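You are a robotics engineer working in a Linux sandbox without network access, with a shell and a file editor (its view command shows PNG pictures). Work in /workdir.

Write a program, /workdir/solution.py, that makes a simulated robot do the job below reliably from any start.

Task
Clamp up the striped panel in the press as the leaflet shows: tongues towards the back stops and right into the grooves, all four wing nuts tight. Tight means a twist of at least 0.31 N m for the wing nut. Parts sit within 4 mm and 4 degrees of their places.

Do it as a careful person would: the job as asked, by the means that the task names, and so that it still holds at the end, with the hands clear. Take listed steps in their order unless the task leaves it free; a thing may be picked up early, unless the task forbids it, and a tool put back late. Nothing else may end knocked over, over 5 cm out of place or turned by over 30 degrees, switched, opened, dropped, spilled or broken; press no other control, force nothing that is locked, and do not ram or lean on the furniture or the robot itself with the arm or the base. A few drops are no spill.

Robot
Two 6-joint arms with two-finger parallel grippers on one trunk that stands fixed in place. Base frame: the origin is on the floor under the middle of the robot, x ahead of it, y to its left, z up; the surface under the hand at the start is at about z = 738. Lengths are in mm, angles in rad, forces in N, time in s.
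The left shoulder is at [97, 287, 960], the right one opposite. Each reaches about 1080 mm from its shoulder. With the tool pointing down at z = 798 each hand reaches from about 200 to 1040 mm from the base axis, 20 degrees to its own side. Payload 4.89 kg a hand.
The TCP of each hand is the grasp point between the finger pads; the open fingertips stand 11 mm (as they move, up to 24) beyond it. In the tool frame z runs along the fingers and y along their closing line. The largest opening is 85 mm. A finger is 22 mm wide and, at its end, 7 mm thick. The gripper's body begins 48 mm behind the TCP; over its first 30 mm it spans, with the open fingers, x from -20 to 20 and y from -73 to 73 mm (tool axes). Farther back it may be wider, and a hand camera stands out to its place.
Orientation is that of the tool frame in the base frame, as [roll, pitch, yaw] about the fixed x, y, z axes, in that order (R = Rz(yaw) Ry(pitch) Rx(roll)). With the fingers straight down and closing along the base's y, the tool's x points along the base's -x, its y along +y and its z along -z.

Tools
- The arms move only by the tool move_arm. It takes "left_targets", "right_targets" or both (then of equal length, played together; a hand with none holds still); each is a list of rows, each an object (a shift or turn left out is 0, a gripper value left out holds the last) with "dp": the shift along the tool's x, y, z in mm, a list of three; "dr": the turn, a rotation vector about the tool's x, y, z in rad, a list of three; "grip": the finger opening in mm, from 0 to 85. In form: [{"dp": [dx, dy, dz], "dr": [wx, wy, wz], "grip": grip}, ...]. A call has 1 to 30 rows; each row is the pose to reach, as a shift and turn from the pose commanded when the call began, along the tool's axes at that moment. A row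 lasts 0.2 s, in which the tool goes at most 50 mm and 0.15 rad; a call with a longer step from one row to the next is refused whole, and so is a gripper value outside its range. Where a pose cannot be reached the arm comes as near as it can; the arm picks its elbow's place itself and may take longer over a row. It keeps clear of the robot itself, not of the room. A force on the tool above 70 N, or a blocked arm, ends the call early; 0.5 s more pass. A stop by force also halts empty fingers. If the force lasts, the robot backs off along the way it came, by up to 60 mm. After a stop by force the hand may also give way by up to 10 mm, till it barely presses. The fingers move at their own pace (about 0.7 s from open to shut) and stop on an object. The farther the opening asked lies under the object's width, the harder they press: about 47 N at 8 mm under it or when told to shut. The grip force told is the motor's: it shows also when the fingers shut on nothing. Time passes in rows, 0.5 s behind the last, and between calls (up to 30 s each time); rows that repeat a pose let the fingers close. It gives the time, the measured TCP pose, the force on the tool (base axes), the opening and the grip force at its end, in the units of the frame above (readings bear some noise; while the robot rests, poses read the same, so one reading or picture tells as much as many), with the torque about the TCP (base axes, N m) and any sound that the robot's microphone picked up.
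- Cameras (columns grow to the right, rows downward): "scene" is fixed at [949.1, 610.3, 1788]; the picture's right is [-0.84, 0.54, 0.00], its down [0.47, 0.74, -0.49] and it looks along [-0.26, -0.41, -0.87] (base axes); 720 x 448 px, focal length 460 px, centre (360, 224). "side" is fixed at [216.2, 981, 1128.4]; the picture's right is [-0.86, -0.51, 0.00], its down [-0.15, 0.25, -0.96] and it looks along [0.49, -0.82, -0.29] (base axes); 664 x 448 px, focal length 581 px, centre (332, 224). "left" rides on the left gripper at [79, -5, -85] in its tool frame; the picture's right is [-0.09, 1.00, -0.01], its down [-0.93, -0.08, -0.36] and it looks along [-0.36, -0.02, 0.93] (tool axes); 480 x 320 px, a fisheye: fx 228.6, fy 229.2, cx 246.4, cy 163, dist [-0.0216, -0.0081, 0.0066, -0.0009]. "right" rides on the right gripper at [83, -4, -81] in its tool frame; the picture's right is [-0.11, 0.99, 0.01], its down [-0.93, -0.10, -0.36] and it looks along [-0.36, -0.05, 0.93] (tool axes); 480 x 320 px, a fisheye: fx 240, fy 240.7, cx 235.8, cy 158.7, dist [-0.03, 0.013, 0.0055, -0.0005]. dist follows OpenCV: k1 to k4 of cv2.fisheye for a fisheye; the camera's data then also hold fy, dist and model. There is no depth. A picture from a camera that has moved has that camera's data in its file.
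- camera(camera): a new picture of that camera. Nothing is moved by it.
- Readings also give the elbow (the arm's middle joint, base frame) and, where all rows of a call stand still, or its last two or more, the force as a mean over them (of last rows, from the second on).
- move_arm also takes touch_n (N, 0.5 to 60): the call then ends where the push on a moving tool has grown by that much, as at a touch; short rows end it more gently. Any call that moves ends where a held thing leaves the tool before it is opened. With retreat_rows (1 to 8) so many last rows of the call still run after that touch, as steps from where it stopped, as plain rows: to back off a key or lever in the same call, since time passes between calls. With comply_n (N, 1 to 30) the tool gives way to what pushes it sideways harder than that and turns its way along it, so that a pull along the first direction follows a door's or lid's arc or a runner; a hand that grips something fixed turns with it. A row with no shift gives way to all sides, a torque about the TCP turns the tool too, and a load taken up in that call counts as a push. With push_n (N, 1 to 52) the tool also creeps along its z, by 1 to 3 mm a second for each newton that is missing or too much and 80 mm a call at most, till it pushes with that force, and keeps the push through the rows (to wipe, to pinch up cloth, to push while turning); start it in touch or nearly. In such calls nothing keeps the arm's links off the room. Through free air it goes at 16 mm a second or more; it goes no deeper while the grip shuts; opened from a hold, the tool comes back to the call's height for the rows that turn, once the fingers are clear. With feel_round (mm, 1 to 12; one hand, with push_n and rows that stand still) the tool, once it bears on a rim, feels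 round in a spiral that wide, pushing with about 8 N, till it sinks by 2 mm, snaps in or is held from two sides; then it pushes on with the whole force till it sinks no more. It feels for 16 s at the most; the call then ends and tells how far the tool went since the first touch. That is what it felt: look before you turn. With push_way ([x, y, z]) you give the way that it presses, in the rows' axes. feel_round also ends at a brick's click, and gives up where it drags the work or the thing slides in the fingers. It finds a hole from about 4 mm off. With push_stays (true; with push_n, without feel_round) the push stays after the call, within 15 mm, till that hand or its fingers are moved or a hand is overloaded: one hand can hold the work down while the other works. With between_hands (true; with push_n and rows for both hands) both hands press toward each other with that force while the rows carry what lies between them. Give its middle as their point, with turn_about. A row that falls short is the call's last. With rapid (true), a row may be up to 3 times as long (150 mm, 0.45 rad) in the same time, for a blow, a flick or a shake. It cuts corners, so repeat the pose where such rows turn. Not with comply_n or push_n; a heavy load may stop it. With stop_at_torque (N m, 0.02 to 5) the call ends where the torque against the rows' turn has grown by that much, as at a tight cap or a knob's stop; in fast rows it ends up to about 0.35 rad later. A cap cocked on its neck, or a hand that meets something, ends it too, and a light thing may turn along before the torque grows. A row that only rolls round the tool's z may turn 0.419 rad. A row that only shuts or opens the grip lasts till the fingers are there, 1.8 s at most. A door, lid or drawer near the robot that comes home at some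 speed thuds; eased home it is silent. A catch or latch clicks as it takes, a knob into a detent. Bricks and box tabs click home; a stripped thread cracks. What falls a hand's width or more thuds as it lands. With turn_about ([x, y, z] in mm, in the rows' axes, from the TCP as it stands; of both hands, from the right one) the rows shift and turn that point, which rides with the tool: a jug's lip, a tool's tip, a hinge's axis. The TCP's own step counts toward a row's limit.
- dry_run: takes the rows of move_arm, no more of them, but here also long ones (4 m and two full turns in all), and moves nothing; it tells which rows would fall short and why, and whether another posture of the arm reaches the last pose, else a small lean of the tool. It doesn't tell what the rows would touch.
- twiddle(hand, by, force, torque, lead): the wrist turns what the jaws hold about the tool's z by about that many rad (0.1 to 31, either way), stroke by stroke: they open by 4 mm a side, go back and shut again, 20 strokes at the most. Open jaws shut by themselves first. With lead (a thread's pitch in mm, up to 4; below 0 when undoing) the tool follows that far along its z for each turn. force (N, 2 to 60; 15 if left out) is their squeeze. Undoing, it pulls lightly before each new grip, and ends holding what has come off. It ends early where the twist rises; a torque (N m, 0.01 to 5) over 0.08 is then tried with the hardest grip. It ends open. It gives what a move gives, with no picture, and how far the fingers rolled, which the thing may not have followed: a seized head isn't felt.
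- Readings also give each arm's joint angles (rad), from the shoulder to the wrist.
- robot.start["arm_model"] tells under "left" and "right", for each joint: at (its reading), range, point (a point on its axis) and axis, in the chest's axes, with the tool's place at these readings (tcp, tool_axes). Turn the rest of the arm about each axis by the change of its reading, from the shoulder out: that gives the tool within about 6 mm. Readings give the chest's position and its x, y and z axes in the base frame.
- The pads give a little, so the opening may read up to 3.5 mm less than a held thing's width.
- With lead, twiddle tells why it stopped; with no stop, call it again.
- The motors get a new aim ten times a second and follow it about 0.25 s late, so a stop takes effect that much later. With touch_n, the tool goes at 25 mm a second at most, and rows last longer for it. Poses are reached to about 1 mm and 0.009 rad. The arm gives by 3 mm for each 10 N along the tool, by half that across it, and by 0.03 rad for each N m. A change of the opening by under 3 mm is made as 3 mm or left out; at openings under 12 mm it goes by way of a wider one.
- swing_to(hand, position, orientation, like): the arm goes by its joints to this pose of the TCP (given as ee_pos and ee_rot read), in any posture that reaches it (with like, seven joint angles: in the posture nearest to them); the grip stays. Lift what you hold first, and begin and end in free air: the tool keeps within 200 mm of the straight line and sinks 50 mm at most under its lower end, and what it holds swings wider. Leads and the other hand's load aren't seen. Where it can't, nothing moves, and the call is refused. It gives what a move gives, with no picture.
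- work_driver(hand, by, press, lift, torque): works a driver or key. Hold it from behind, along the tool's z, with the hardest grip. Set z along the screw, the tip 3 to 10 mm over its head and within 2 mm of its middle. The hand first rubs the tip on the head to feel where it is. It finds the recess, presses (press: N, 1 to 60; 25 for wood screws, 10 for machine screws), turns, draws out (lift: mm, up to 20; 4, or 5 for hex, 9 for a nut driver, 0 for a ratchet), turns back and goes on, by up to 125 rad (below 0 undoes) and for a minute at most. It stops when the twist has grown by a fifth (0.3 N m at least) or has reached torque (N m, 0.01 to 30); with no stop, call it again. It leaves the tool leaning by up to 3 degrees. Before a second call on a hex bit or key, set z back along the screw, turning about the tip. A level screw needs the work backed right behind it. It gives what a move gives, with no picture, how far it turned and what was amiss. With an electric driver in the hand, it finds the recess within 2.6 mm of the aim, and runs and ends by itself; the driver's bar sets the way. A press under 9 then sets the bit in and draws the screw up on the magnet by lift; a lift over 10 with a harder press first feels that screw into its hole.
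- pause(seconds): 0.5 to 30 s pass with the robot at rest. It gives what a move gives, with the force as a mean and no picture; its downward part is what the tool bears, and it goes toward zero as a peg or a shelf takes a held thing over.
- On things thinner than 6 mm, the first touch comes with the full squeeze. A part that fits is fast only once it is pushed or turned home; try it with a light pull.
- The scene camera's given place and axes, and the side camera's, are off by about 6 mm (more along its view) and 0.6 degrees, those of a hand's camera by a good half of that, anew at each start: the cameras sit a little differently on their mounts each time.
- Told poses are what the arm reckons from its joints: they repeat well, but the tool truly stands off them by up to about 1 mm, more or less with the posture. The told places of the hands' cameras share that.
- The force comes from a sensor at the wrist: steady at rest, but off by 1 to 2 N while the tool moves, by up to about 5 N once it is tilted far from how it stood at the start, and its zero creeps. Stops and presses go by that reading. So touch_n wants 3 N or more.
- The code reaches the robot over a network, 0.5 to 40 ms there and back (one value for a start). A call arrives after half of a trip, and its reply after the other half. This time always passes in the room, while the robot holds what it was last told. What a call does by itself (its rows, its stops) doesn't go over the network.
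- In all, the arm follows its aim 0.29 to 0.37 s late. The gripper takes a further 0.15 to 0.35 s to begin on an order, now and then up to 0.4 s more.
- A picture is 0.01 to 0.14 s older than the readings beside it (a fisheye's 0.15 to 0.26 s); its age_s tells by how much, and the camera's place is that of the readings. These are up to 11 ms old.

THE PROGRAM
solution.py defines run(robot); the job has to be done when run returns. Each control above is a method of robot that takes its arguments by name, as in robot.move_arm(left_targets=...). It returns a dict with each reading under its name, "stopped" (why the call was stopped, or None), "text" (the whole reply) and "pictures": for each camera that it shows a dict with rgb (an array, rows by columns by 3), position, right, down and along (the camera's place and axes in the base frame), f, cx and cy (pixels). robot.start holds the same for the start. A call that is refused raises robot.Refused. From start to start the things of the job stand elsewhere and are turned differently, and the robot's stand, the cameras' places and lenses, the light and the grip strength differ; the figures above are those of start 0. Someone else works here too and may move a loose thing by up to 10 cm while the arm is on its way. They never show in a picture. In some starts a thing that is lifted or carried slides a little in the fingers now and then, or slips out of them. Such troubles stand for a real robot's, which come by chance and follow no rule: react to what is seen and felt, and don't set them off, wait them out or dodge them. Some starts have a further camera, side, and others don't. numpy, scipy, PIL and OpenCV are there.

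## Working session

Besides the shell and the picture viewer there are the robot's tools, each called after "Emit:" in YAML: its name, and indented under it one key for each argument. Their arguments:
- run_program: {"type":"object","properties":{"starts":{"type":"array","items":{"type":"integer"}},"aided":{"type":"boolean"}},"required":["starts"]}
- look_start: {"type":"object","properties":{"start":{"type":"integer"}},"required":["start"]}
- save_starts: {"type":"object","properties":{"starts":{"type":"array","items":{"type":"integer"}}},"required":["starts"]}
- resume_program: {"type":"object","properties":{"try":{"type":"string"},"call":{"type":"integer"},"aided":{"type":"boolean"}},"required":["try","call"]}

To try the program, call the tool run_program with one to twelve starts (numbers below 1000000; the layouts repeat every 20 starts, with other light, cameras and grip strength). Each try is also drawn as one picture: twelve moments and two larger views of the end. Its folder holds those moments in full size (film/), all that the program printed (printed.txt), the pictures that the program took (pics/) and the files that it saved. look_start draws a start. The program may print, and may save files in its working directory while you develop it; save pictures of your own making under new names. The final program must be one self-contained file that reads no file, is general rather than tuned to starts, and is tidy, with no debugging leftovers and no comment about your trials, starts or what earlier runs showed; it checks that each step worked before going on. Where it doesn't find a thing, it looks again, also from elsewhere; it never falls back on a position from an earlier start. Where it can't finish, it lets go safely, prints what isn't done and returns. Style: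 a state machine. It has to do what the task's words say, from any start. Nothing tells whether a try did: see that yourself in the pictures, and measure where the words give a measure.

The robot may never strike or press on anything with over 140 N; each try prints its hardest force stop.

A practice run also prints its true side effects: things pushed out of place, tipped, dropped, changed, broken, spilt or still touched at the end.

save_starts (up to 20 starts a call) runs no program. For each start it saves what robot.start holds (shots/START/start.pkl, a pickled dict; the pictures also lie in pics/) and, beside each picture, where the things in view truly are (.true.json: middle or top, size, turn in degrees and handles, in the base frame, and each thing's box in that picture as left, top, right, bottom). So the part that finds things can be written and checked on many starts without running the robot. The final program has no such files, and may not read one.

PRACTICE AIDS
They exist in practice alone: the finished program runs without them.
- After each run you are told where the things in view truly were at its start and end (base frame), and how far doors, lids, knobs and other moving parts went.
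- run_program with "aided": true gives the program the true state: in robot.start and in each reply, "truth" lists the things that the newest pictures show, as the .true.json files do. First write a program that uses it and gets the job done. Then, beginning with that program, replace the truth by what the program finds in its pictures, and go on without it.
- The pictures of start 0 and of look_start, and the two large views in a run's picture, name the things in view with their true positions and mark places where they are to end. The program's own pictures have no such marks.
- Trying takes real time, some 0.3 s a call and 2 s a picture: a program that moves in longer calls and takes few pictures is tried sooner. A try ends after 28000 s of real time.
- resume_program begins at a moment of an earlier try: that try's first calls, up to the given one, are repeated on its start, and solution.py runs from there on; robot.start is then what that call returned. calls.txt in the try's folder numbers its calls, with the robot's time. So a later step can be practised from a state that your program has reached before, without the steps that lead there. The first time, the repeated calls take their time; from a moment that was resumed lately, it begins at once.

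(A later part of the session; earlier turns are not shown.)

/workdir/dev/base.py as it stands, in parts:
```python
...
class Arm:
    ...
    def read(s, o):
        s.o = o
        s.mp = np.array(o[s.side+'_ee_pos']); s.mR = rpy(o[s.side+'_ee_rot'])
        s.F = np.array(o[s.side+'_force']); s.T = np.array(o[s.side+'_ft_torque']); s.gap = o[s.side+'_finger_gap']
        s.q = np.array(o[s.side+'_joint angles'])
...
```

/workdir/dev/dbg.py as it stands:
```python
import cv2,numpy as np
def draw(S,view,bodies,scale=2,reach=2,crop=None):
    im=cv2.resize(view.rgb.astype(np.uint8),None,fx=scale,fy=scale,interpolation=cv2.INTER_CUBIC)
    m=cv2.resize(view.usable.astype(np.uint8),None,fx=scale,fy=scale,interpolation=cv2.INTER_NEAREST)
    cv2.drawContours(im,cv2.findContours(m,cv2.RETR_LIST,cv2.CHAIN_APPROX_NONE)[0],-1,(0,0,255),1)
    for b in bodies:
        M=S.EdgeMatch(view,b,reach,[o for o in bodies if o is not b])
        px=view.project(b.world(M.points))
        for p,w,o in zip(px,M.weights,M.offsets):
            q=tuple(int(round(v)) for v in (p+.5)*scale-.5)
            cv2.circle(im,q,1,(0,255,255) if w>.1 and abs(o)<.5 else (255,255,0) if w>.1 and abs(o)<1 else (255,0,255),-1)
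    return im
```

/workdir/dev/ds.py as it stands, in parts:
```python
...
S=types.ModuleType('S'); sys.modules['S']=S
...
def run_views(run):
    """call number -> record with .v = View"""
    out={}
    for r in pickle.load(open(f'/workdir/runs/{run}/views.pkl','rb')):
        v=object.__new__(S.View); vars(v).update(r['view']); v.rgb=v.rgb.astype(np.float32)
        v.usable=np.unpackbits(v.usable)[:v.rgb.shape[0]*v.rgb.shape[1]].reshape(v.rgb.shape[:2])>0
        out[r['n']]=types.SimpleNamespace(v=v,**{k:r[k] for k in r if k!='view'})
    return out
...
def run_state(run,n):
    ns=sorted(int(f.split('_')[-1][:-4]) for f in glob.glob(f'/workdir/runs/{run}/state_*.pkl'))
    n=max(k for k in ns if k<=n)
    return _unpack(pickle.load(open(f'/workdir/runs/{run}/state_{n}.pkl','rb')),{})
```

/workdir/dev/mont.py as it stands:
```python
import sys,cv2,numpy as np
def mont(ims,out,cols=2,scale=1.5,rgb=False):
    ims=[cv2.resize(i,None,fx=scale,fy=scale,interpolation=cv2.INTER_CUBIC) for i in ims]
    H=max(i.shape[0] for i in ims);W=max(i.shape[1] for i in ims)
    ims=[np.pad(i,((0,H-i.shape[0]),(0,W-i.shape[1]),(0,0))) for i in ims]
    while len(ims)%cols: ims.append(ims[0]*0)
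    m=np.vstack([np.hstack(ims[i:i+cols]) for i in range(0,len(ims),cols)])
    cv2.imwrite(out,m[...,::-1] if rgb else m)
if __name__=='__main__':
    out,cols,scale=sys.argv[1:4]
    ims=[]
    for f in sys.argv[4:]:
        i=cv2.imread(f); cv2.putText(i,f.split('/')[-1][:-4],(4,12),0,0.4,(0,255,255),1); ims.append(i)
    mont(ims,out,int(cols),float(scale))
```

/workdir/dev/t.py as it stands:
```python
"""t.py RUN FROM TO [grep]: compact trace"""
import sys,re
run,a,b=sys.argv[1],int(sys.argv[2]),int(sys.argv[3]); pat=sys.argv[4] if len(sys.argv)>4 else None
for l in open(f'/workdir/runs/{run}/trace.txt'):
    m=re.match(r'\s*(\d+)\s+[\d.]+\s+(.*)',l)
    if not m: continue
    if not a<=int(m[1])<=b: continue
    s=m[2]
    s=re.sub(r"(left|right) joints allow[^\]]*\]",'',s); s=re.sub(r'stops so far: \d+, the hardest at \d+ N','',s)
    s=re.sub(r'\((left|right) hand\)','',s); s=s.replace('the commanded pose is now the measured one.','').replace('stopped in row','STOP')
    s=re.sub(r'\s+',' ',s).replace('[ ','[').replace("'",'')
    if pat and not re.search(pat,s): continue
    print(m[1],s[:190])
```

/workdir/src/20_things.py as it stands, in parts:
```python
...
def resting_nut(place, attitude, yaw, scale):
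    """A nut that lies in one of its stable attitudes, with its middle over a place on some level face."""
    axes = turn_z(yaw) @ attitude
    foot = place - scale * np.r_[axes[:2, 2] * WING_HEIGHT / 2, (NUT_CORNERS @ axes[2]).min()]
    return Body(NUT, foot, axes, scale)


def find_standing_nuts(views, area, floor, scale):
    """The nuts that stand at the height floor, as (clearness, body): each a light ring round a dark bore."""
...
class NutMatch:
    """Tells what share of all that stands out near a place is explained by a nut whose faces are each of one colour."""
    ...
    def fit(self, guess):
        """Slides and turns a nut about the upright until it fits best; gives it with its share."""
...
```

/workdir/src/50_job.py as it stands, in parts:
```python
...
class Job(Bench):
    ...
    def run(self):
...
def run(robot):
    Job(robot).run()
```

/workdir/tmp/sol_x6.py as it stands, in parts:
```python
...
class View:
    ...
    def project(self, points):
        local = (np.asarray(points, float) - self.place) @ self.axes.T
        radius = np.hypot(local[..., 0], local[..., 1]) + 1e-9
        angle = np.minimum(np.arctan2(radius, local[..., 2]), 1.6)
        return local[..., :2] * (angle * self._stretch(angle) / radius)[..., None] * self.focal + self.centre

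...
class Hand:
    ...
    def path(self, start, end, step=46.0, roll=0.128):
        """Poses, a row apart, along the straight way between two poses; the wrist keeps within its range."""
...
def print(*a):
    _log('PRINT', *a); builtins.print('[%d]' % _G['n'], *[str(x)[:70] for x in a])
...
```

```bash
cd /workdir && python3 dev/t.py 031_start86 800 951 'stroke|PRINT';  python3 dev/t.py 031_start86 850 886
```

```text
808 stroke front right adv 0.17 half turns 9.02 twist 0.63
835 stroke back right adv 1.39 half turns 9.14 twist 0.60
868 stroke front right adv 1.81 half turns 9.60 twist 1.22
878 stroke back right adv 0.05 half turns 9.16 twist 1.53
884 PRINT Trouble: the wings of the front right nut stand across the fingers.
914 stroke front right adv -0.03 half turns 9.60 twist 0.86
923 stroke back right adv -0.02 half turns 9.16 twist 1.16
937 stroke front right adv 0.23 half turns 9.67 twist 1.38
946 stroke back right adv -0.02 half turns 9.16 twist 1.21
951 PRINT The panel is clamped up.
850 . r 3 [-108.24 -70. 103.89] F [-10.1 3.8 1.5] Tz 0.59 gap 28.0 
851 . r 3 [-108.73 -67.39 103.99] F [-12.8 10.1 0.2] Tz 0.54 gap 28.0 
852 . r 3 [-108.54 -66.81 104.19] F [-12.9 10.1 -0.1] Tz 0.55 gap 28.0 
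853 . r 3 [-108.53 -64.89 104.29] F [-11. 16.4 -0.2] Tz 0.48 gap 26.9 
854 . r 3 [-108.16 -64.44 104.29] F [-8.6 17.7 -0.1] Tz 0.46 gap 27.3 
855 . r 3 [-106.8 -62.94 104.09] F [-5.4 22.7 0.2] Tz 0.44 gap 28.0 
856 . r 3 [-104.93 -62.02 104.29] F [-0.9 26.8 -0.1] Tz 0.42 gap 28.0 
857 . r 3 [-101.35 -61.79 104.69] F [-0.8 2.9 -0.3] Tz 0.03 gap 23.4 STOP 3 : the held thing left the tool; the commanded pose is now the measured one
858 . r 3 [-100.48 -61.42 104.89] F [2.1 4.3 -0.7] Tz 0.1 gap 24.1 
859 . r 3 [-99.71 -61.04 104.49] F [2.6 4.8 -0.7] Tz 0.1 gap 24.1 
860 . r 3 [-99.15 -60.72 104.39] F [3.7 5. -1.3] Tz 0.13 gap 24.1 
861 . r 3 [-98.4 -60.44 104.49] F [8. 7.4 -1.7] Tz 0.22 gap 24.5 
862 . r 3 [-97.96 -60.21 104.59] F [9.9 8.2 -2.5] Tz 0.28 gap 24.5 
863 . r 3 [-96.92 -59.46 105.39] F [13.5 10.2 -2.9] Tz 0.36 gap 24.5 
864 . r 3 [-95.23 -59.03 105.69] F [17. 12.9 -2. ] Tz 0.49 gap 24.5 
865 . r 3 [-92.61 -58.43 105.99] F [25.1 16. -3.2] Tz 0.71 gap 24.5 
866 . r 3 [-89.76 -58.38 105.99] F [35.7 19.1 -5.4] Tz 0.97 gap 24.1 
867 . r 3 [-86.93 -59.04 106.09] F [42.9 18.8 -7.6] Tz 1.1 gap 24.1 
868 . r 3 [-84.13 -59.9 106.29] F [52.4 19.9 -8. ] Tz 1.22 gap 23.4 
868 stroke front right adv 1.81 half turns 9.60 twist 1.22
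869 . r 1 [-85.68 -53.17 104.19] F [48.5 37. -13.4] Tz 1.5 gap 51.1 
870 . r 1 [-101.1 -62.74 144.59] F [-0.1 -0.8 0.4] Tz -0.01 gap 53.5 
871 . r 19 [106.08 -75.67 138.29] F [0.1 -0.5 0.1] Tz 0.01 gap 53.5 
872 . r 7 {touch_n: 8} [105.79 -76.83 104.49] F [-0.1 -0.8 0.4] Tz 0.01 gap 53.5 
873 . r 2 [106.44 -75.93 104.59] F [-0.1 -0.8 0. ] Tz 0.01 gap 23.4 
874 . r 2 [105.88 -76.24 104.19] F [-0.1 -0.7 0.1] Tz 0.0 gap 23.4 
875 . r 30 {stop_at_torque: 0.13333333333333333} [107.1 -74.31 104.19] F [-0.1 -1. 0.2] Tz 0.12 gap 24.5 STOP 8 : the torque grew by the amount asked; the commanded pose is now the measured one
876 . r 3 [107.12 -74.21 104.09] F [0.6 -0.8 -0.6] Tz 0.36 gap 25.5 
877 . r 3 [107.04 -74.1 104.09] F [0.1 -1. 0.1] Tz 0.8 gap 26.2 
878 . r 3 [106.94 -74.08 103.99] F [-0.7 -1.3 0.8] Tz 1.54 gap 27.3 
878 stroke back right adv 0.05 half turns 9.16 twist 1.53
879 . r 1 [106.95 -73.98 104.09] F [-0.1 -0.8 0. ] Tz 0.0 gap 53.9 
880 . r 1 [106.74 -74.05 143.19] F [0. -0.7 -0.4] Tz 0.0 gap 53.9 
881 . r 7 [-105.26 -73.52 138.59] F [0. -0.5 0.3] Tz 0.01 gap 53.9 
882 . r 7 {touch_n: 8} [-104.27 -73.68 104.49] F [0.4 -0.7 0.4] Tz -0.02 gap 53.9 
883 . r 2 [-104.01 -73.92 104.79] F [-0.5 -1.5 2.6] Tz 0.1 gap 39.5 
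884 . r 1 [-104.11 -73.91 104.79] F [0.2 -0.9 0.5] Tz 0.0 gap 53.9 
884 PRINT Trouble: the wings of the front right nut stand across the fingers.
884 STATE recover
885 . r 1 [-104.01 -73.92 104.79] F [0.1 -0.8 0.6] Tz 0.0 gap 53.9 
886 . r 1 [-104.57 -73.63 144.09] F [0.1 -1.1 -0.3] Tz 0.0 gap 53.9 
886 STATE find_bearings
```

```bash
cd /workdir && python3 dev/t.py 031_start86 809 850 | cut -c1-150; cat > dev/drift.py <<'E'
import sys,re,glob,numpy as np
for f in sorted(sum((glob.glob(f'/workdir/runs/{p}*/trace.txt') for p in sys.argv[1:]),[])):
    o=[];st=None;P=[]
    for l in open(f):
        if m:=re.search(r'STATE (\w+)',l): st=m[1]
        if m:=re.search(r'calibrate.*?, ([\d.]+)\)?, array',l.replace('np.float64(','')): sc=float(m[1])/260
        if st!='tighten': continue
        if m:=re.search(r'\. (\w) (\d+) (\{.*?\})? *\[(.*?)\] F \[(.*?)\] Tz (\S+) gap (\S+)',l):
            p,F,g=np.array(m[4].split(),float),np.array(m[5].split(),float),float(m[7])
            if g>40: P=[]
            else: P.append((p,F,g))
        if (m:=re.search(r'stroke (\w)\w+ (\w)\w+ adv (\S+) .* twist (\S+)',l)) and float(m[4])>0.3 and float(m[3])>0.25:
            o.append('%s%s:%.1f/%.0fmm/%.0fN/g%.0f'%(m[1],m[2],float(m[3]),max(np.linalg.norm(p-P[0][0]) for p,_,_ in P),max(np.linalg.norm(F) for _,F,_ in P),max(g for *_,g in P)))
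    print(f.split('/')[-2][9:],'s%.2f'%sc,' '.join(o))
E
python3 dev/drift.py 030 031
```

```text
809 . r 1 [-104.51 -74.55 105.39] F [-0.2 -0.3 -0.1] Tz 0.0 gap 53.5 
810 . r 1 [-104.25 -74.79 145.49] F [0. -0.5 -0.3] Tz -0.01 gap 53.5 
811 . r 14 [105.83 -75.32 138.59] F [-0.1 -0.4 0. ] Tz 0.0 gap 53.5 
812 . r 7 {touch_n: 8} [105.68 -74.99 104.79] F [0. -0.7 0.4] Tz 0.02 gap 53.5 
813 . r 2 [105.99 -74.33 104.99] F [-0.2 -0.5 0. ] Tz 0.01 gap 24.5 
814 . r 2 [105.64 -74.58 104.59] F [0.4 -0.7 0.2] Tz 0.0 gap 24.5 
815 . r 30 {stop_at_torque: 0.13333333333333333} [105.97 -74.43 104.79] F [0.1 0.3 0.3] Tz 0.2 gap 20.3 STOP 11 : the torque grew by the amount asked;
816 . r 3 [106.19 -74.97 104.69] F [0.4 -0.4 -0.1] Tz 0.0 gap 24.5 STOP 3 : the held thing left the tool; the commanded pose is now the measured one
817 . r 3 [106.1 -74.86 104.79] F [0. -0.4 0. ] Tz 0.01 gap 24.5 
818 . r 3 [106.1 -74.86 104.79] F [-0.2 -0.6 -0.1] Tz -0.01 gap 24.5 
819 . r 3 [106.1 -74.86 104.79] F [-0.4 -0.8 0. ] Tz 0.01 gap 24.5 
820 . r 3 [105.95 -74.53 104.79] F [-1.4 0.7 -0.2] Tz 0.03 gap 24.5 
821 . r 3 [106.29 -74.99 104.99] F [-0.3 -0.2 0. ] Tz 0.0 gap 24.1 
822 . r 3 [106.29 -74.99 104.99] F [0.2 -0.8 0.1] Tz -0.02 gap 24.1 
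823 . r 3 [106.29 -74.99 105.09] F [0.1 -0.8 0. ] Tz 0.01 gap 24.1 
824 . r 3 [106.29 -74.99 104.99] F [0.1 -0.7 0.2] Tz 0.0 gap 24.1 
825 . r 3 [106.23 -74.68 104.99] F [-0.7 1. -0.3] Tz 0.03 gap 24.5 
826 . r 3 [105.62 -74.07 105.29] F [0.9 2.3 0.2] Tz 0.05 gap 24.5 
827 . r 3 [105.41 -74.14 105.29] F [-1.7 2.8 0.4] Tz 0.17 gap 25.2 
828 . r 3 [105.41 -74.14 105.29] F [-1.1 2.9 -0.6] Tz 0.18 gap 25.2 
829 . r 3 [106.15 -73.96 105.29] F [0.7 3.6 0.3] Tz 0.19 gap 22.0 
830 . r 3 [106.16 -73.86 105.29] F [1. 2.6 0.4] Tz 0.26 gap 22.0 
831 . r 3 [106.18 -73.76 105.29] F [1.4 2.6 0.1] Tz 0.28 gap 22.0 
832 . r 3 [106.33 -73.48 105.19] F [1.6 2.1 0.1] Tz 0.33 gap 22.4 
833 . r 3 [106.23 -73.46 105.19] F [0.9 2. 0.4] Tz 0.38 gap 22.8 
834 . r 3 [106.26 -73.26 105.19] F [0.7 2. 0. ] Tz 0.45 gap 23.1 
835 . r 3 [108.63 -76.18 105.39] F [0.8 -0.3 -0.1] Tz 0.61 gap 25.2 STOP 3 : the held thing left the tool; the commanded pose is now the measured one
835 stroke back right adv 1.39 half turns 9.14 twist 0.60
836 . r 1 [108.63 -76.18 105.39] F [0. -0.7 0. ] Tz -0.01 gap 53.5 
837 . r 1 [108.44 -76.05 144.79] F [0.2 -0.8 -0.5] Tz -0.01 gap 53.5 
838 . r 30 [-79.81 -70.21 145.19] F [0. -0.8 0.3] Tz -0.01 gap 53.5 
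839 . r 6 [-104.36 -69.81 138.49] F [0.1 -1.1 -0.2] Tz 0.01 gap 53.5 
840 . r 7 {touch_n: 8} [-104.06 -69.86 104.49] F [0.5 -0.7 0. ] Tz 0.02 gap 53.5 
841 . r 2 [-104.57 -70.49 104.49] F [-0.9 -3.2 0.5] Tz 0.0 gap 24.8 
842 . r 2 [-104.24 -70.34 104.59] F [-0.2 -1.7 0.3] Tz 0.01 gap 24.5 
843 . r 30 {stop_at_torque: 0.13333333333333333} [-105.13 -73.34 104.69] F [-0.4 -2. -0.1] Tz 0.03 gap 24.5 STOP 6 : the torque grew by the amount ask
844 . r 3 [-105.09 -73.75 104.59] F [-1.7 -4.2 0.3] Tz 0.06 gap 24.8 
845 . r 3 [-104.1 -71.98 104.79] F [0.2 -0.9 0. ] Tz -0.01 gap 33.9 
846 . r 3 [-106.16 -73.47 104.49] F [-5.6 -5.8 1.2] Tz 1.14 gap 24.1 
847 . r 3 [-106.91 -73.05 104.59] F [-6.1 -3.1 1.6] Tz 0.25 gap 27.3 STOP 3 : the held thing left the tool; the commanded pose is now the measured one
848 . r 3 [-107.02 -72.53 104.39] F [-8.2 -2.1 1.6] Tz 0.53 gap 26.9 
849 . r 3 [-107.54 -71.94 104.39] F [-8.2 -1.1 1.1] Tz 0.51 gap 26.9 
850 . r 3 [-108.24 -70. 103.89] F [-10.1 3.8 1.5] Tz 0.59 gap 28.0 
80 s1.02 fl:1.9/2mm/3N/g26 fl:0.8/1mm/2N/g29 br:1.2/2mm/4N/g26
81 s0.97 fl:0.7/1mm/2N/g25 fl:0.8/1mm/6N/g27 bl:0.4/1mm/3N/g26 br:1.1/2mm/7N/g26 br:0.7/1mm/9N/g28
82 s1.07 fl:1.1/1mm/2N/g26 fl:1.1/1mm/7N/g28 bl:0.3/2mm/2N/g31
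90 s1.02 fl:1.5/2mm/5N/g34 fl:0.7/0mm/3N/g27 bl:0.4/3mm/5N/g28 fr:1.5/2mm/5N/g26 fr:0.9/0mm/4N/g28 br:0.3/1mm/4N/g27
93 s1.01 fl:2.1/1mm/2N/g26 fl:0.8/1mm/5N/g28 fr:1.7/1mm/3N/g26
95 s1.07 fl:0.9/1mm/2N/g26 fl:0.8/2mm/8N/g27 fr:0.9/1mm/4N/g25 fr:0.9/4mm/8N/g27
97 s1.05 fl:1.0/1mm/2N/g26 fl:1.1/1mm/3N/g34 fr:0.6/1mm/2N/g26 fr:1.1/1mm/3N/g27
99 s1.01 fl:0.6/1mm/2N/g26 fl:0.6/1mm/3N/g27 bl:0.3/2mm/2N/g27 br:1.1/1mm/3N/g26 br:0.5/2mm/5N/g27
82 s1.07 fl:1.9/1mm/4N/g26 fl:0.5/1mm/2N/g27 bl:0.3/2mm/3N/g27 fr:0.9/1mm/1N/g26 fr:1.0/1mm/2N/g26
83 s1.06 fl:2.1/1mm/4N/g26 fl:0.4/1mm/2N/g30 br:1.2/2mm/5N/g34 fr:0.4/1mm/4N/g34
84 s0.96 fl:1.4/1mm/4N/g26 fl:1.4/0mm/3N/g27 fr:0.3/0mm/3N/g26 br:0.9/1mm/6N/g26 fr:0.4/1mm/3N/g26 br:0.5/3mm/8N/g28
85 s1.04 fl:0.5/4mm/7N/g26 bl:0.3/1mm/2N/g26 fl:0.5/0mm/4N/g27 bl:0.3/3mm/7N/g27 bl:0.5/6mm/14N/g32 fr:0.4/1mm/2N/g26 br:0.9/1mm/5N/g26 br:1.3/3mm/8N/g28
86 s0.93 fl:2.4/1mm/4N/g26 fl:0.8/1mm/5N/g29 br:1.4/3mm/4N/g25 fr:1.8/23mm/57N/g34
87 s1.05 
88 s0.96 fl:0.8/1mm/2N/g25 bl:0.3/2mm/3N/g26 fl:0.7/1mm/7N/g27 bl:0.4/3mm/5N/g28 fr:0.9/0mm/3N/g25 fr:1.0/1mm/4N/g28 br:0.3/1mm/4N/g26
89 s1.00 fl:2.0/1mm/2N/g26 fl:0.8/1mm/3N/g27 fr:2.1/2mm/4N/g26 fr:0.7/2mm/5N/g29
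```

```bash
cd /workdir
python3 dev/t.py 031_start85 320 470 'survey|identify|best_grasp|lower|STATE|gap [1-4]' | cut -c1-200; grep " survey" runs/031_start85/trace.txt | head -2 | sed 's/.*bar[^;]*;//' | cut -c1-300
```

```text
320 . r 17 {touch_n: 5} [-283.59 -45.25 30.79] F [0. 0.8 0. ] Tz 0.01 gap 31.2 STOP 13 : the force on the tool changed by as much as was asked; the commanded pose now 
320 lower 8.28
322 STATE find_bearings
343 survey bar [-285.22 0.96 -0.86] 77.2; nut [-160.08 -354.12 0. ] 159.7; nut [-41.62 -380.25 0. ] 170.6; nut [-197.68 -328.73 0. ] 38.9; nut [-53.31 -263.32 0. ] 26.6
343 STATE lay_bar
343 best_grasp bar left [-41.74 0. 27.33] [0. 0. -1.] play 10.0 room 4.0
347 . l 1 [-287.34 -39.94 112.79] F [-0.6 0.3 0.3] Tz -0.01 gap 41.7 
348 . l 7 [-283.82 -40.08 54.89] F [0.2 0.2 0.4] Tz 0.01 gap 41.7 
350 . l 8 {touch_n: 8} [-283.55 -39.91 25.39] F [-0.3 -0.1 0.6] Tz 0.0 gap 41.7 
351 . l 2 [-283.65 -39.94 25.39] F [0.2 0.6 0.5] Tz 0.0 gap 41.7 
353 . l 2 [-283.59 -40.23 24.59] F [-0.2 0.2 0.9] Tz 0.03 gap 31.5 
354 . l 3 [-284.2 -39.75 85.29] F [0.4 1.1 -1.9] Tz -0.03 gap 31.5 
355 . l 17 [-42.89 -82.73 126.19] F [0.2 1. -1.8] Tz 0.0 gap 31.5 
357 . l 3 [-42.03 -83.87 115.09] F [6.1 -0.3 -0.8] Tz 0.1 gap 31.5 
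358 . l 2 [-42.03 -83.87 114.99] F [6.2 -0.3 -0.9] Tz 0.1 gap 31.5 
359 . l 2 [-42.24 -84.74 115.09] F [7.7 0.2 -1.4] Tz 0.22 gap 31.5 
360 . l 2 [-42.17 -85.54 114.79] F [9.9 0.4 -1.5] Tz 0.32 gap 31.5 
361 . l 21 {touch_n: 5} [-42.18 -85.03 111.09] F [1.8 0.2 -2.6] Tz -0.01 gap 31.5 STOP 4 : the force on the tool changed by as much as was asked; the commanded pose now li
361 lower 28.91
362 . l 5 [-42.8 -84.56 129.79] F [0. 0.5 -2. ] Tz -0.03 gap 31.5 
364 . l 3 [-42.5 -84.49 117.19] F [3.7 0.4 -1.3] Tz 0.04 gap 31.5 
365 . l 2 [-42.44 -84.78 117.39] F [3.8 0.7 -1.6] Tz 0.06 gap 31.5 
366 . l 2 [-42.44 -85.71 117.39] F [6.3 0.6 -2.2] Tz 0.17 gap 31.5 
367 . l 2 [-42.49 -85.92 117.39] F [6.2 0.9 -1.6] Tz 0.2 gap 31.2 
368 . l 22 {touch_n: 5} [-42.86 -86.11 113.09] F [4. -0.1 -2. ] Tz 0.05 gap 31.2 STOP 5 : the force on the tool changed by as much as was asked; the commanded pose now li
368 lower 31.3
369 . l 5 [-44.41 -84.2 129.19] F [0.2 0.4 -1.7] Tz -0.02 gap 31.2 
371 . l 3 [-44.29 -84.27 117.99] F [0.4 0.3 0.1] Tz -0.02 gap 31.2 
372 . l 2 [-43.62 -85.46 118.09] F [-0.2 0.6 0.5] Tz 0.02 gap 31.2 
373 . l 2 [-43.94 -84.5 118.29] F [-0.5 0. 0.4] Tz -0.05 gap 31.2 
374 . l 2 [-42.76 -84.24 117.59] F [1.4 0.1 0.1] Tz 0.01 gap 31.2 
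375 . l 22 {touch_n: 5} [-41.98 -84.07 86.09] F [0.3 -0.1 0.1] Tz -0.03 gap 31.2 STOP 19 : the force on the tool changed by as much as was asked; the commanded pose now l
375 lower 4.76
376 . l 5 [-43.97 -85.74 128.59] F [0.7 0.8 -2.5] Tz -0.03 gap 31.2 
378 . l 3 [-43.99 -85.64 115.09] F [3.3 0.8 -1.7] Tz 0.2 gap 31.2 
379 . l 2 [-43.8 -86.01 114.49] F [3.3 2. -1.4] Tz 0.34 gap 31.2 
380 . l 2 [-43.72 -86.4 114.99] F [3.3 2.3 -1.7] Tz 0.42 gap 31.2 
381 . l 2 [-43.86 -87.15 114.39] F [5.4 3.1 -1.8] Tz 0.51 gap 31.2 
382 . l 22 {touch_n: 5} [-43.61 -86.89 112.89] F [3.2 1.1 -1.6] Tz 0.18 gap 31.2 STOP 4 : the force on the tool changed by as much as was asked; the commanded pose now li
382 lower 32.59
383 . l 5 [-45.31 -87.98 127.89] F [0.2 0. -2.3] Tz -0.03 gap 31.2 
385 . l 3 [-44.61 -87.93 117.99] F [0. 0.9 3.6] Tz 0.03 gap 31.2 
386 . l 2 [-44.57 -87.62 117.69] F [-0.3 0.2 3.5] Tz -0.06 gap 31.2 
387 . l 2 [-45.4 -86.67 117.79] F [0.4 -0.9 3.5] Tz -0.17 gap 31.2 
388 . l 2 [-45.3 -86.65 117.79] F [-0.1 -0.3 3.7] Tz -0.16 gap 31.2 
389 . l 24 {touch_n: 5} [-44.11 -84.64 112.09] F [5.9 -0.9 -2. ] Tz -0.09 gap 31.2 STOP 5 : the force on the tool changed by as much as was asked; the commanded pose now li
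389 lower 32.14
390 . l 5 [-44.24 -85.9 128.29] F [0.1 0. -1.9] Tz -0.01 gap 31.2 
392 . l 3 [-44.1 -86.08 118.69] F [0.6 0. 1.9] Tz -0.13 gap 31.2 
393 . l 2 [-44.3 -85.61 118.49] F [0.3 0.4 2.7] Tz -0.17 gap 31.2 
394 . l 2 [-44.41 -85.12 118.39] F [0.1 0.2 2.6] Tz -0.19 gap 31.2 
395 . l 24 {touch_n: 5} [-43.13 -83.5 99.29] F [4.6 -2. -3. ] Tz 0.05 gap 31.2 STOP 13 : the force on the tool changed by as much as was asked; the commanded pose now l
395 lower 18.71
396 . l 5 [-43.69 -86.09 129.49] F [0.1 0.5 -2.5] Tz -0.04 gap 31.2 
398 . l 2 [-42.29 -85.47 119.79] F [0. 0.8 -1.4] Tz -0.01 gap 31.2 
399 . l 2 [-42.29 -85.47 119.89] F [0.1 0.7 -2. ] Tz 0.0 gap 31.2 
400 . l 2 [-41.47 -84.98 119.39] F [-0.3 0.7 -1.9] Tz 0.0 gap 31.2 
401 . l 22 {touch_n: 5} [-40.94 -85.07 84.89] F [0.1 0.6 -0.4] Tz -0.01 gap 31.2 STOP 21 : the force on the tool changed by as much as was asked; the commanded pose now l
401 lower 1.27
402 . l 1 [-40.84 -85.04 84.79] F [-0.3 1. 0. ] Tz 0.0 gap 45.6 
403 . l 2 [-40.92 -85.16 134.99] F [-0.5 0.9 -0.2] Tz -0.01 gap 45.6 
405 STATE sort_nuts
412 identify_nut [-39.31 -380.49 -0.86] 171.2 tilt 0 share 0.58
412 STATE sort_nuts
418 identify_nut [-159.17 -355.93 23.15] 156.8 tilt 180 share 0.37
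418 best_grasp nut right [0. 2.81 -0.7 ] [0. -0.43 0.9 ] play 8.0 room 4.0
427 . r 2 [-157.21 -353.35 24.99] F [-0.5 -1.1 -0.9] Tz 0.04 gap 44.4 
428 . r 3 [-158.54 -353.85 85.19] F [-1.2 -0.7 -1.2] Tz 0.08 gap 44.4 
429 . r 30 [-287.34 1.04 40.99] F [-1. -0.6 -0.8] Tz 0.15 gap 44.4 
430 . r 1 [-287.2 0.87 40.89] F [-1.2 -0.9 -0.5] Tz 0.16 gap 44.4 
431 . r 19 {touch_n: 5} [-287.07 1.2 20.79] F [-1.3 -0.3 1.1] Tz 0.18 gap 44.4 STOP 13 : the force on the tool changed by as much as was asked; the commanded pose now 
431 lower 9.22
440 identify_nut [-286.21 -12.09 15.14] 174.3 tilt 123 share 0.54
440 best_grasp nut left [0. 17.19 8.89] [0. -0.99 0.13] play 14.0 room 4.0
449 . l 2 [-287.78 5.76 24.39] F [-3.7 4.6 12. ] Tz -0.03 gap 44.4 
450 . l 3 [-288.84 4.09 80.49] F [-0.2 1.9 -1.1] Tz -0.03 gap 44.4 
451 . l 28 [-284.75 6.43 46.49] F [-0.3 2.7 -0.1] Tz 0.07 gap 44.4 
452 . l 17 {touch_n: 5} [-283.85 6.53 24.09] F [0.3 2.8 0.8] Tz 0.05 gap 44.4 STOP 14 : the force on the tool changed by as much as was asked; the commanded pose now l
452 lower 3.15
460 identify_nut [-282.27 5.87 0. ] 163.1 tilt 0 share 0.57
460 STATE sort_nuts
467 identify_nut [-197.2 -329.52 -0.86] 37.2 tilt 0 share 0.47
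467 STATE sort_nuts
 walnut [  4.87 400.58   0.  ] -13.2; pine [ 30.34 268.94   0.  ] -1.9; pine [-57.73 317.66   0.  ] -2.5; walnut [-141.36 -149.1     0.  ] -21.6; nut [-160.08 -354.12    0.  ] 159.7; nut [ -53.31 -263.32    0.  ] 26.6; nut [ -41.62 -380.25    0.  ] 170.6; nut [-197.68 -328.73    0.  ] 38.9
 nut [-160.08 -354.12    0.  ] 159.7; nut [ -41.62 -380.25    0.  ] 170.6; nut [-197.68 -328.73    0.  ] 38.9; nut [ -53.31 -263.32    0.  ] 26.6
```

```bash
cd /workdir && python3 dev/t.py 031_start83 290 600 'survey|identify|best_grasp|lower|PRINT|sight_load' | cut -c1-170; python3 dev/t.py 031_start83 299 303;  python3 dev/t.py 031_start83 476 480; python3 dev/t.py 031_start83 510 520
```

```text
291 identify_nut [162.31 -212.2 -0.11] 90.8 tilt 0 share 0.60
291 best_grasp nut right [0. 0. 26.03] [0. 0. -1.] play 12.0 room 4.0
302 PRINT Trouble: the nut slipped out of the fingers.
325 survey nut [-193.43 -439.65 0. ] 18.7; nut [128.96 -339.02 0. ] 146.4; nut [162.31 -212.2 -0.11] 90.8; nut [11. -388.59 -0.11] 81.2
331 identify_nut [-192.8 -440.09 -0.11] 21.7 tilt 0 share 0.49
338 identify_nut [130.58 -338.99 -0.11] 135.5 tilt 0 share 0.56
338 best_grasp nut right [0. 0. 26.03] [0. 0. -1.] play 12.0 room 4.0
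350 sight_load nut None [-3.59 0.52 29.72] slid [-4.05 0.52 3.59] mrad [2. -65. -1.]
355 lower -1.72
403 best_grasp nut right [0. 0. 26.03] [0. 0. -1.] play 12.0 room 4.0
415 sight_load nut None [0.9 0.07 25.03] slid [0.21 0.07 0. ] mrad [-1. 14. -2.]
420 lower 0.83
468 best_grasp nut right [0. 0. 26.03] [0. 0. -1.] play 12.0 room 4.0
479 PRINT Trouble: the nut slipped out of the fingers.
501 survey nut [130.58 -338.99 -0.11] 135.5; nut [-21.41 -243.65 10. ] 141.2
507 identify_nut [-20.4 -241.64 9.89] 137.6 tilt 90 share 0.72
507 best_grasp nut right [4.47 12.64 17.48] [-0.33 -0.93 -0.15] play 14.0 room 4.0
517 PRINT Trouble: the nut has another width than it seemed to have.
539 survey nut [129.79 -338.77 0. ] 144.9; nut [-30.1 -253.35 0. ] 46.1
545 identify_nut [130.5 -338.95 -0.11] 136.5 tilt 0 share 0.58
551 identify_nut [-28.74 -252.02 -0.11] 45.9 tilt 0 share 0.49
551 best_grasp nut right [0. 0. 26.03] [0. 0. -1.] play 12.0 room 4.0
563 sight_load nut None [1.18 0.23 25.63] slid [0.1 0.23 0. ] mrad [1. 8. -1.]
568 lower 1.53
299 . r 2 [-159.62 -420.08 25.42] F [-0.2 -0.1 0.6] Tz 0.02 gap 32.4 
300 best_fit [-162.11 -419.36 -0.11] 136.8 sup 0.54 moved [-0.43 0.99 0. ]
301 . r 2 [-159.62 -420.08 25.52] F [-0.3 -0.1 0.8] Tz 0.01 gap 20.0 
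302 . r 3 [-159.93 -419.91 86.62] F [-0.2 0.2 0. ] Tz -0.02 gap 0.0 STOP 3 : the held thing left the tool; the commanded pose is now the measured one
302 PRINT Trouble: the nut slipped out of the fingers.
302 STATE recover
303 . r 4 {touch_n: 12} [-159.96 -419.61 98.22] F [-0.1 -0.4 -0.2] Tz -0.03 gap 0.0 
476 best_fit [10.2 -390.69 -0.11] 80.7 sup 0.78 moved [0.76 0.42 0. ]
477 . r 2 [10.31 -389.96 26.62] F [-0.4 -0.1 1. ] Tz 0.01 gap 20.0 
478 . r 3 [10.12 -390.07 87.12] F [0.1 0.2 -0.4] Tz -0.02 gap 20.0 
479 . r 16 [33. -326.53 135.32] F [-0.1 -0.4 -0.4] Tz -0.01 gap 0.0 heard: thud STOP 5 : the held thing left the tool; the commanded pose is now the measured one
479 PRINT Trouble: the nut slipped out of the fingers.
479 STATE recover
480 . r 4 {touch_n: 12} [32.68 -326.26 146.72] F [-0.2 0. -0.3] Tz -0.01 gap 0.0 
510 . r 1 [-9.64 -228.04 114.72] F [-0.7 0.2 0.1] Tz 0.03 gap 59.2 
511 . r 7 [-9.3 -227.21 53.42] F [0.1 0.3 0.7] Tz 0.03 gap 59.2 
513 . r 8 {touch_n: 8} [-8.46 -226.44 23.42] F [-0.1 0.3 0.7] Tz 0.03 gap 59.2 
514 . r 2 [-8.46 -226.44 23.42] F [0.1 0.2 0.5] Tz 0.02 gap 59.2 
516 . r 2 [-7.65 -226.57 25.12] F [-1.1 -0.2 5.6] Tz -0.01 gap 4.0 
517 . r 1 [-7.64 -226.67 25.22] F [0.1 0. 0.5] Tz -0.01 gap 59.2 
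517 PRINT Trouble: the nut has another width than it seemed to have.
517 STATE recover
518 . r 4 {touch_n: 12} [-8.05 -226.5 35.12] F [0.1 0.3 -0.2] Tz -0.01 gap 59.2 
519 . r 24 {touch_n: 25} [-8.44 -226.74 154.92] F [0.2 0. -0.6] Tz 0.01 gap 59.2 
519 STATE find_bearings
520 . r 11 [5.91 51.41 184.72] F [-0.1 -0.3 0.2] Tz 0.0 gap 85.2 
```

```bash
cd /workdir && cat > tmp/a4.py <<'E'
import sys,re; sys.path.insert(0,'/workdir/dev')
from ds import *
from multiprocessing import Pool
def one(run):
    R=run_views(run); out=[]
    L=open(f'/workdir/runs/{run}/trace.txt').read().split('\n')
    for l in L:
        m=re.search(r'^\s*(\d+).*identify_nut \[(.*?)\] (\S+) tilt (\d+) share (\S+)',l)
        if not m: continue
        n=int(m[1]); job=run_state(run,n); s=job.press.scale
        p=job.press.place+job.press.axes@np.array(m[2].split(),float); p[2]=getattr(job,R[n].hand).press.place[2]
        views=[R[k].v for k in sorted(k for k in R if k<=n)[-3:]]
        M=S.NutMatch(views,p+S.UP*12); yaw=np.radians(float(m[3]))
        sh=[max(M.fit(S.resting_nut(p,a,yaw+d,s))[1] for d in (0,np.pi)) for a in (S.UPRIGHT,S.UPSIDE_DOWN)]
        area=[(c-32,c+32) for c in p[:2]]
        cl=[max([c for c,_ in S.find_standing_nuts(views,area,p[2]+dz*s,s)],default=0) for dz in (0,11)]
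        out.append('%d t%s %.2f/%.2f c%.1f/%.1f'%(n,m[4],*sh,*cl))
    return run[-2:]+' '+' | '.join(out)
if __name__=='__main__':
    runs=[f.split('/')[-1] for p in sys.argv[1:] for f in sorted(glob.glob(f'/workdir/runs/{p}*'))]
    for o in Pool(2).map(one,runs): print(o)
    R=run_views('031_start85'); job=run_state('031_start85',418); p=job.press.place+job.press.axes@[-159.2,-355.9,12]
    ims=[]
    for k in (414,416,418):
        c=R[k].v.project(p).astype(int); ims.append(R[k].v.rgb[c[1]-50:c[1]+50,c[0]-50:c[0]+50].astype(np.uint8))
    mont(ims,'/workdir/tmp/a1.png',3,3,True)
E
python3 tmp/a4.py 031
```

```text
82 300 t0 0.59/0.45 c2.0/0.7 | 306 t0 0.62/0.47 c1.8/0.8 | 312 t0 0.57/0.44 c1.9/0.7 | 318 t0 0.60/0.46 c1.9/0.7
83 273 t0 0.59/0.46 c1.9/1.0 | 279 t0 0.60/0.44 c1.8/0.7 | 285 t0 0.56/0.44 c2.1/0.8 | 291 t0 0.60/0.44 c1.9/0.9 | 331 t0 0.63/0.45 c1.7/1.0 | 338 t0 0.56/0.42 c2.1/0.8 | 507 t90 0.40/0.39 c0.0/0.0 | 545 t0 0.58/0.45 c2.1/0.7 | 551 t0 0.57/0.41 c1.9/0.6
84 292 t0 0.66/0.51 c2.0/1.0 | 299 t0 0.67/0.44 c2.2/0.9 | 305 t0 0.68/0.51 c2.0/1.1 | 312 t180 0.09/0.12 c0.0/0.0 | 339 t0 0.60/0.33 c1.8/0.9
85 412 t0 0.58/0.36 c1.9/0.9 | 418 t180 0.53/0.39 c1.9/0.9 | 440 t123 0.22/0.20 c0.0/0.0 | 460 t0 0.57/0.42 c1.8/0.8 | 467 t0 0.59/0.40 c1.8/0.9 | 473 t0 0.57/0.39 c1.8/0.8
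86 315 t0 0.62/0.45 c1.7/0.8 | 322 t0 0.47/0.26 c1.5/1.0 | 328 t0 0.54/0.36 c1.5/0.7 | 334 t0 0.54/0.34 c2.0/0.5
87 325 t0 0.53/0.34 c1.5/0.7 | 331 t0 0.49/0.31 c1.4/0.6 | 337 t0 0.48/0.31 c1.5/0.5 | 343 t0 0.53/0.31 c1.3/0.5 | 379 t0 0.51/0.31 c1.4/0.6 | 501 t0 0.52/0.32 c1.3/0.5 | 559 t0 0.50/0.30 c1.3/0.5 | 617 t0 0.51/0.31 c1.3/0.5
88 270 t0 0.57/0.43 c1.9/0.8 | 276 t0 0.60/0.46 c1.9/1.0 | 282 t0 0.61/0.40 c1.9/0.7 | 288 t0 0.62/0.47 c1.6/0.6
89 275 t0 0.51/0.40 c1.9/0.9 | 281 t0 0.55/0.39 c1.8/0.8 | 287 t0 0.49/0.34 c1.8/0.5 | 293 t0 0.53/0.37 c1.9/0.7
```

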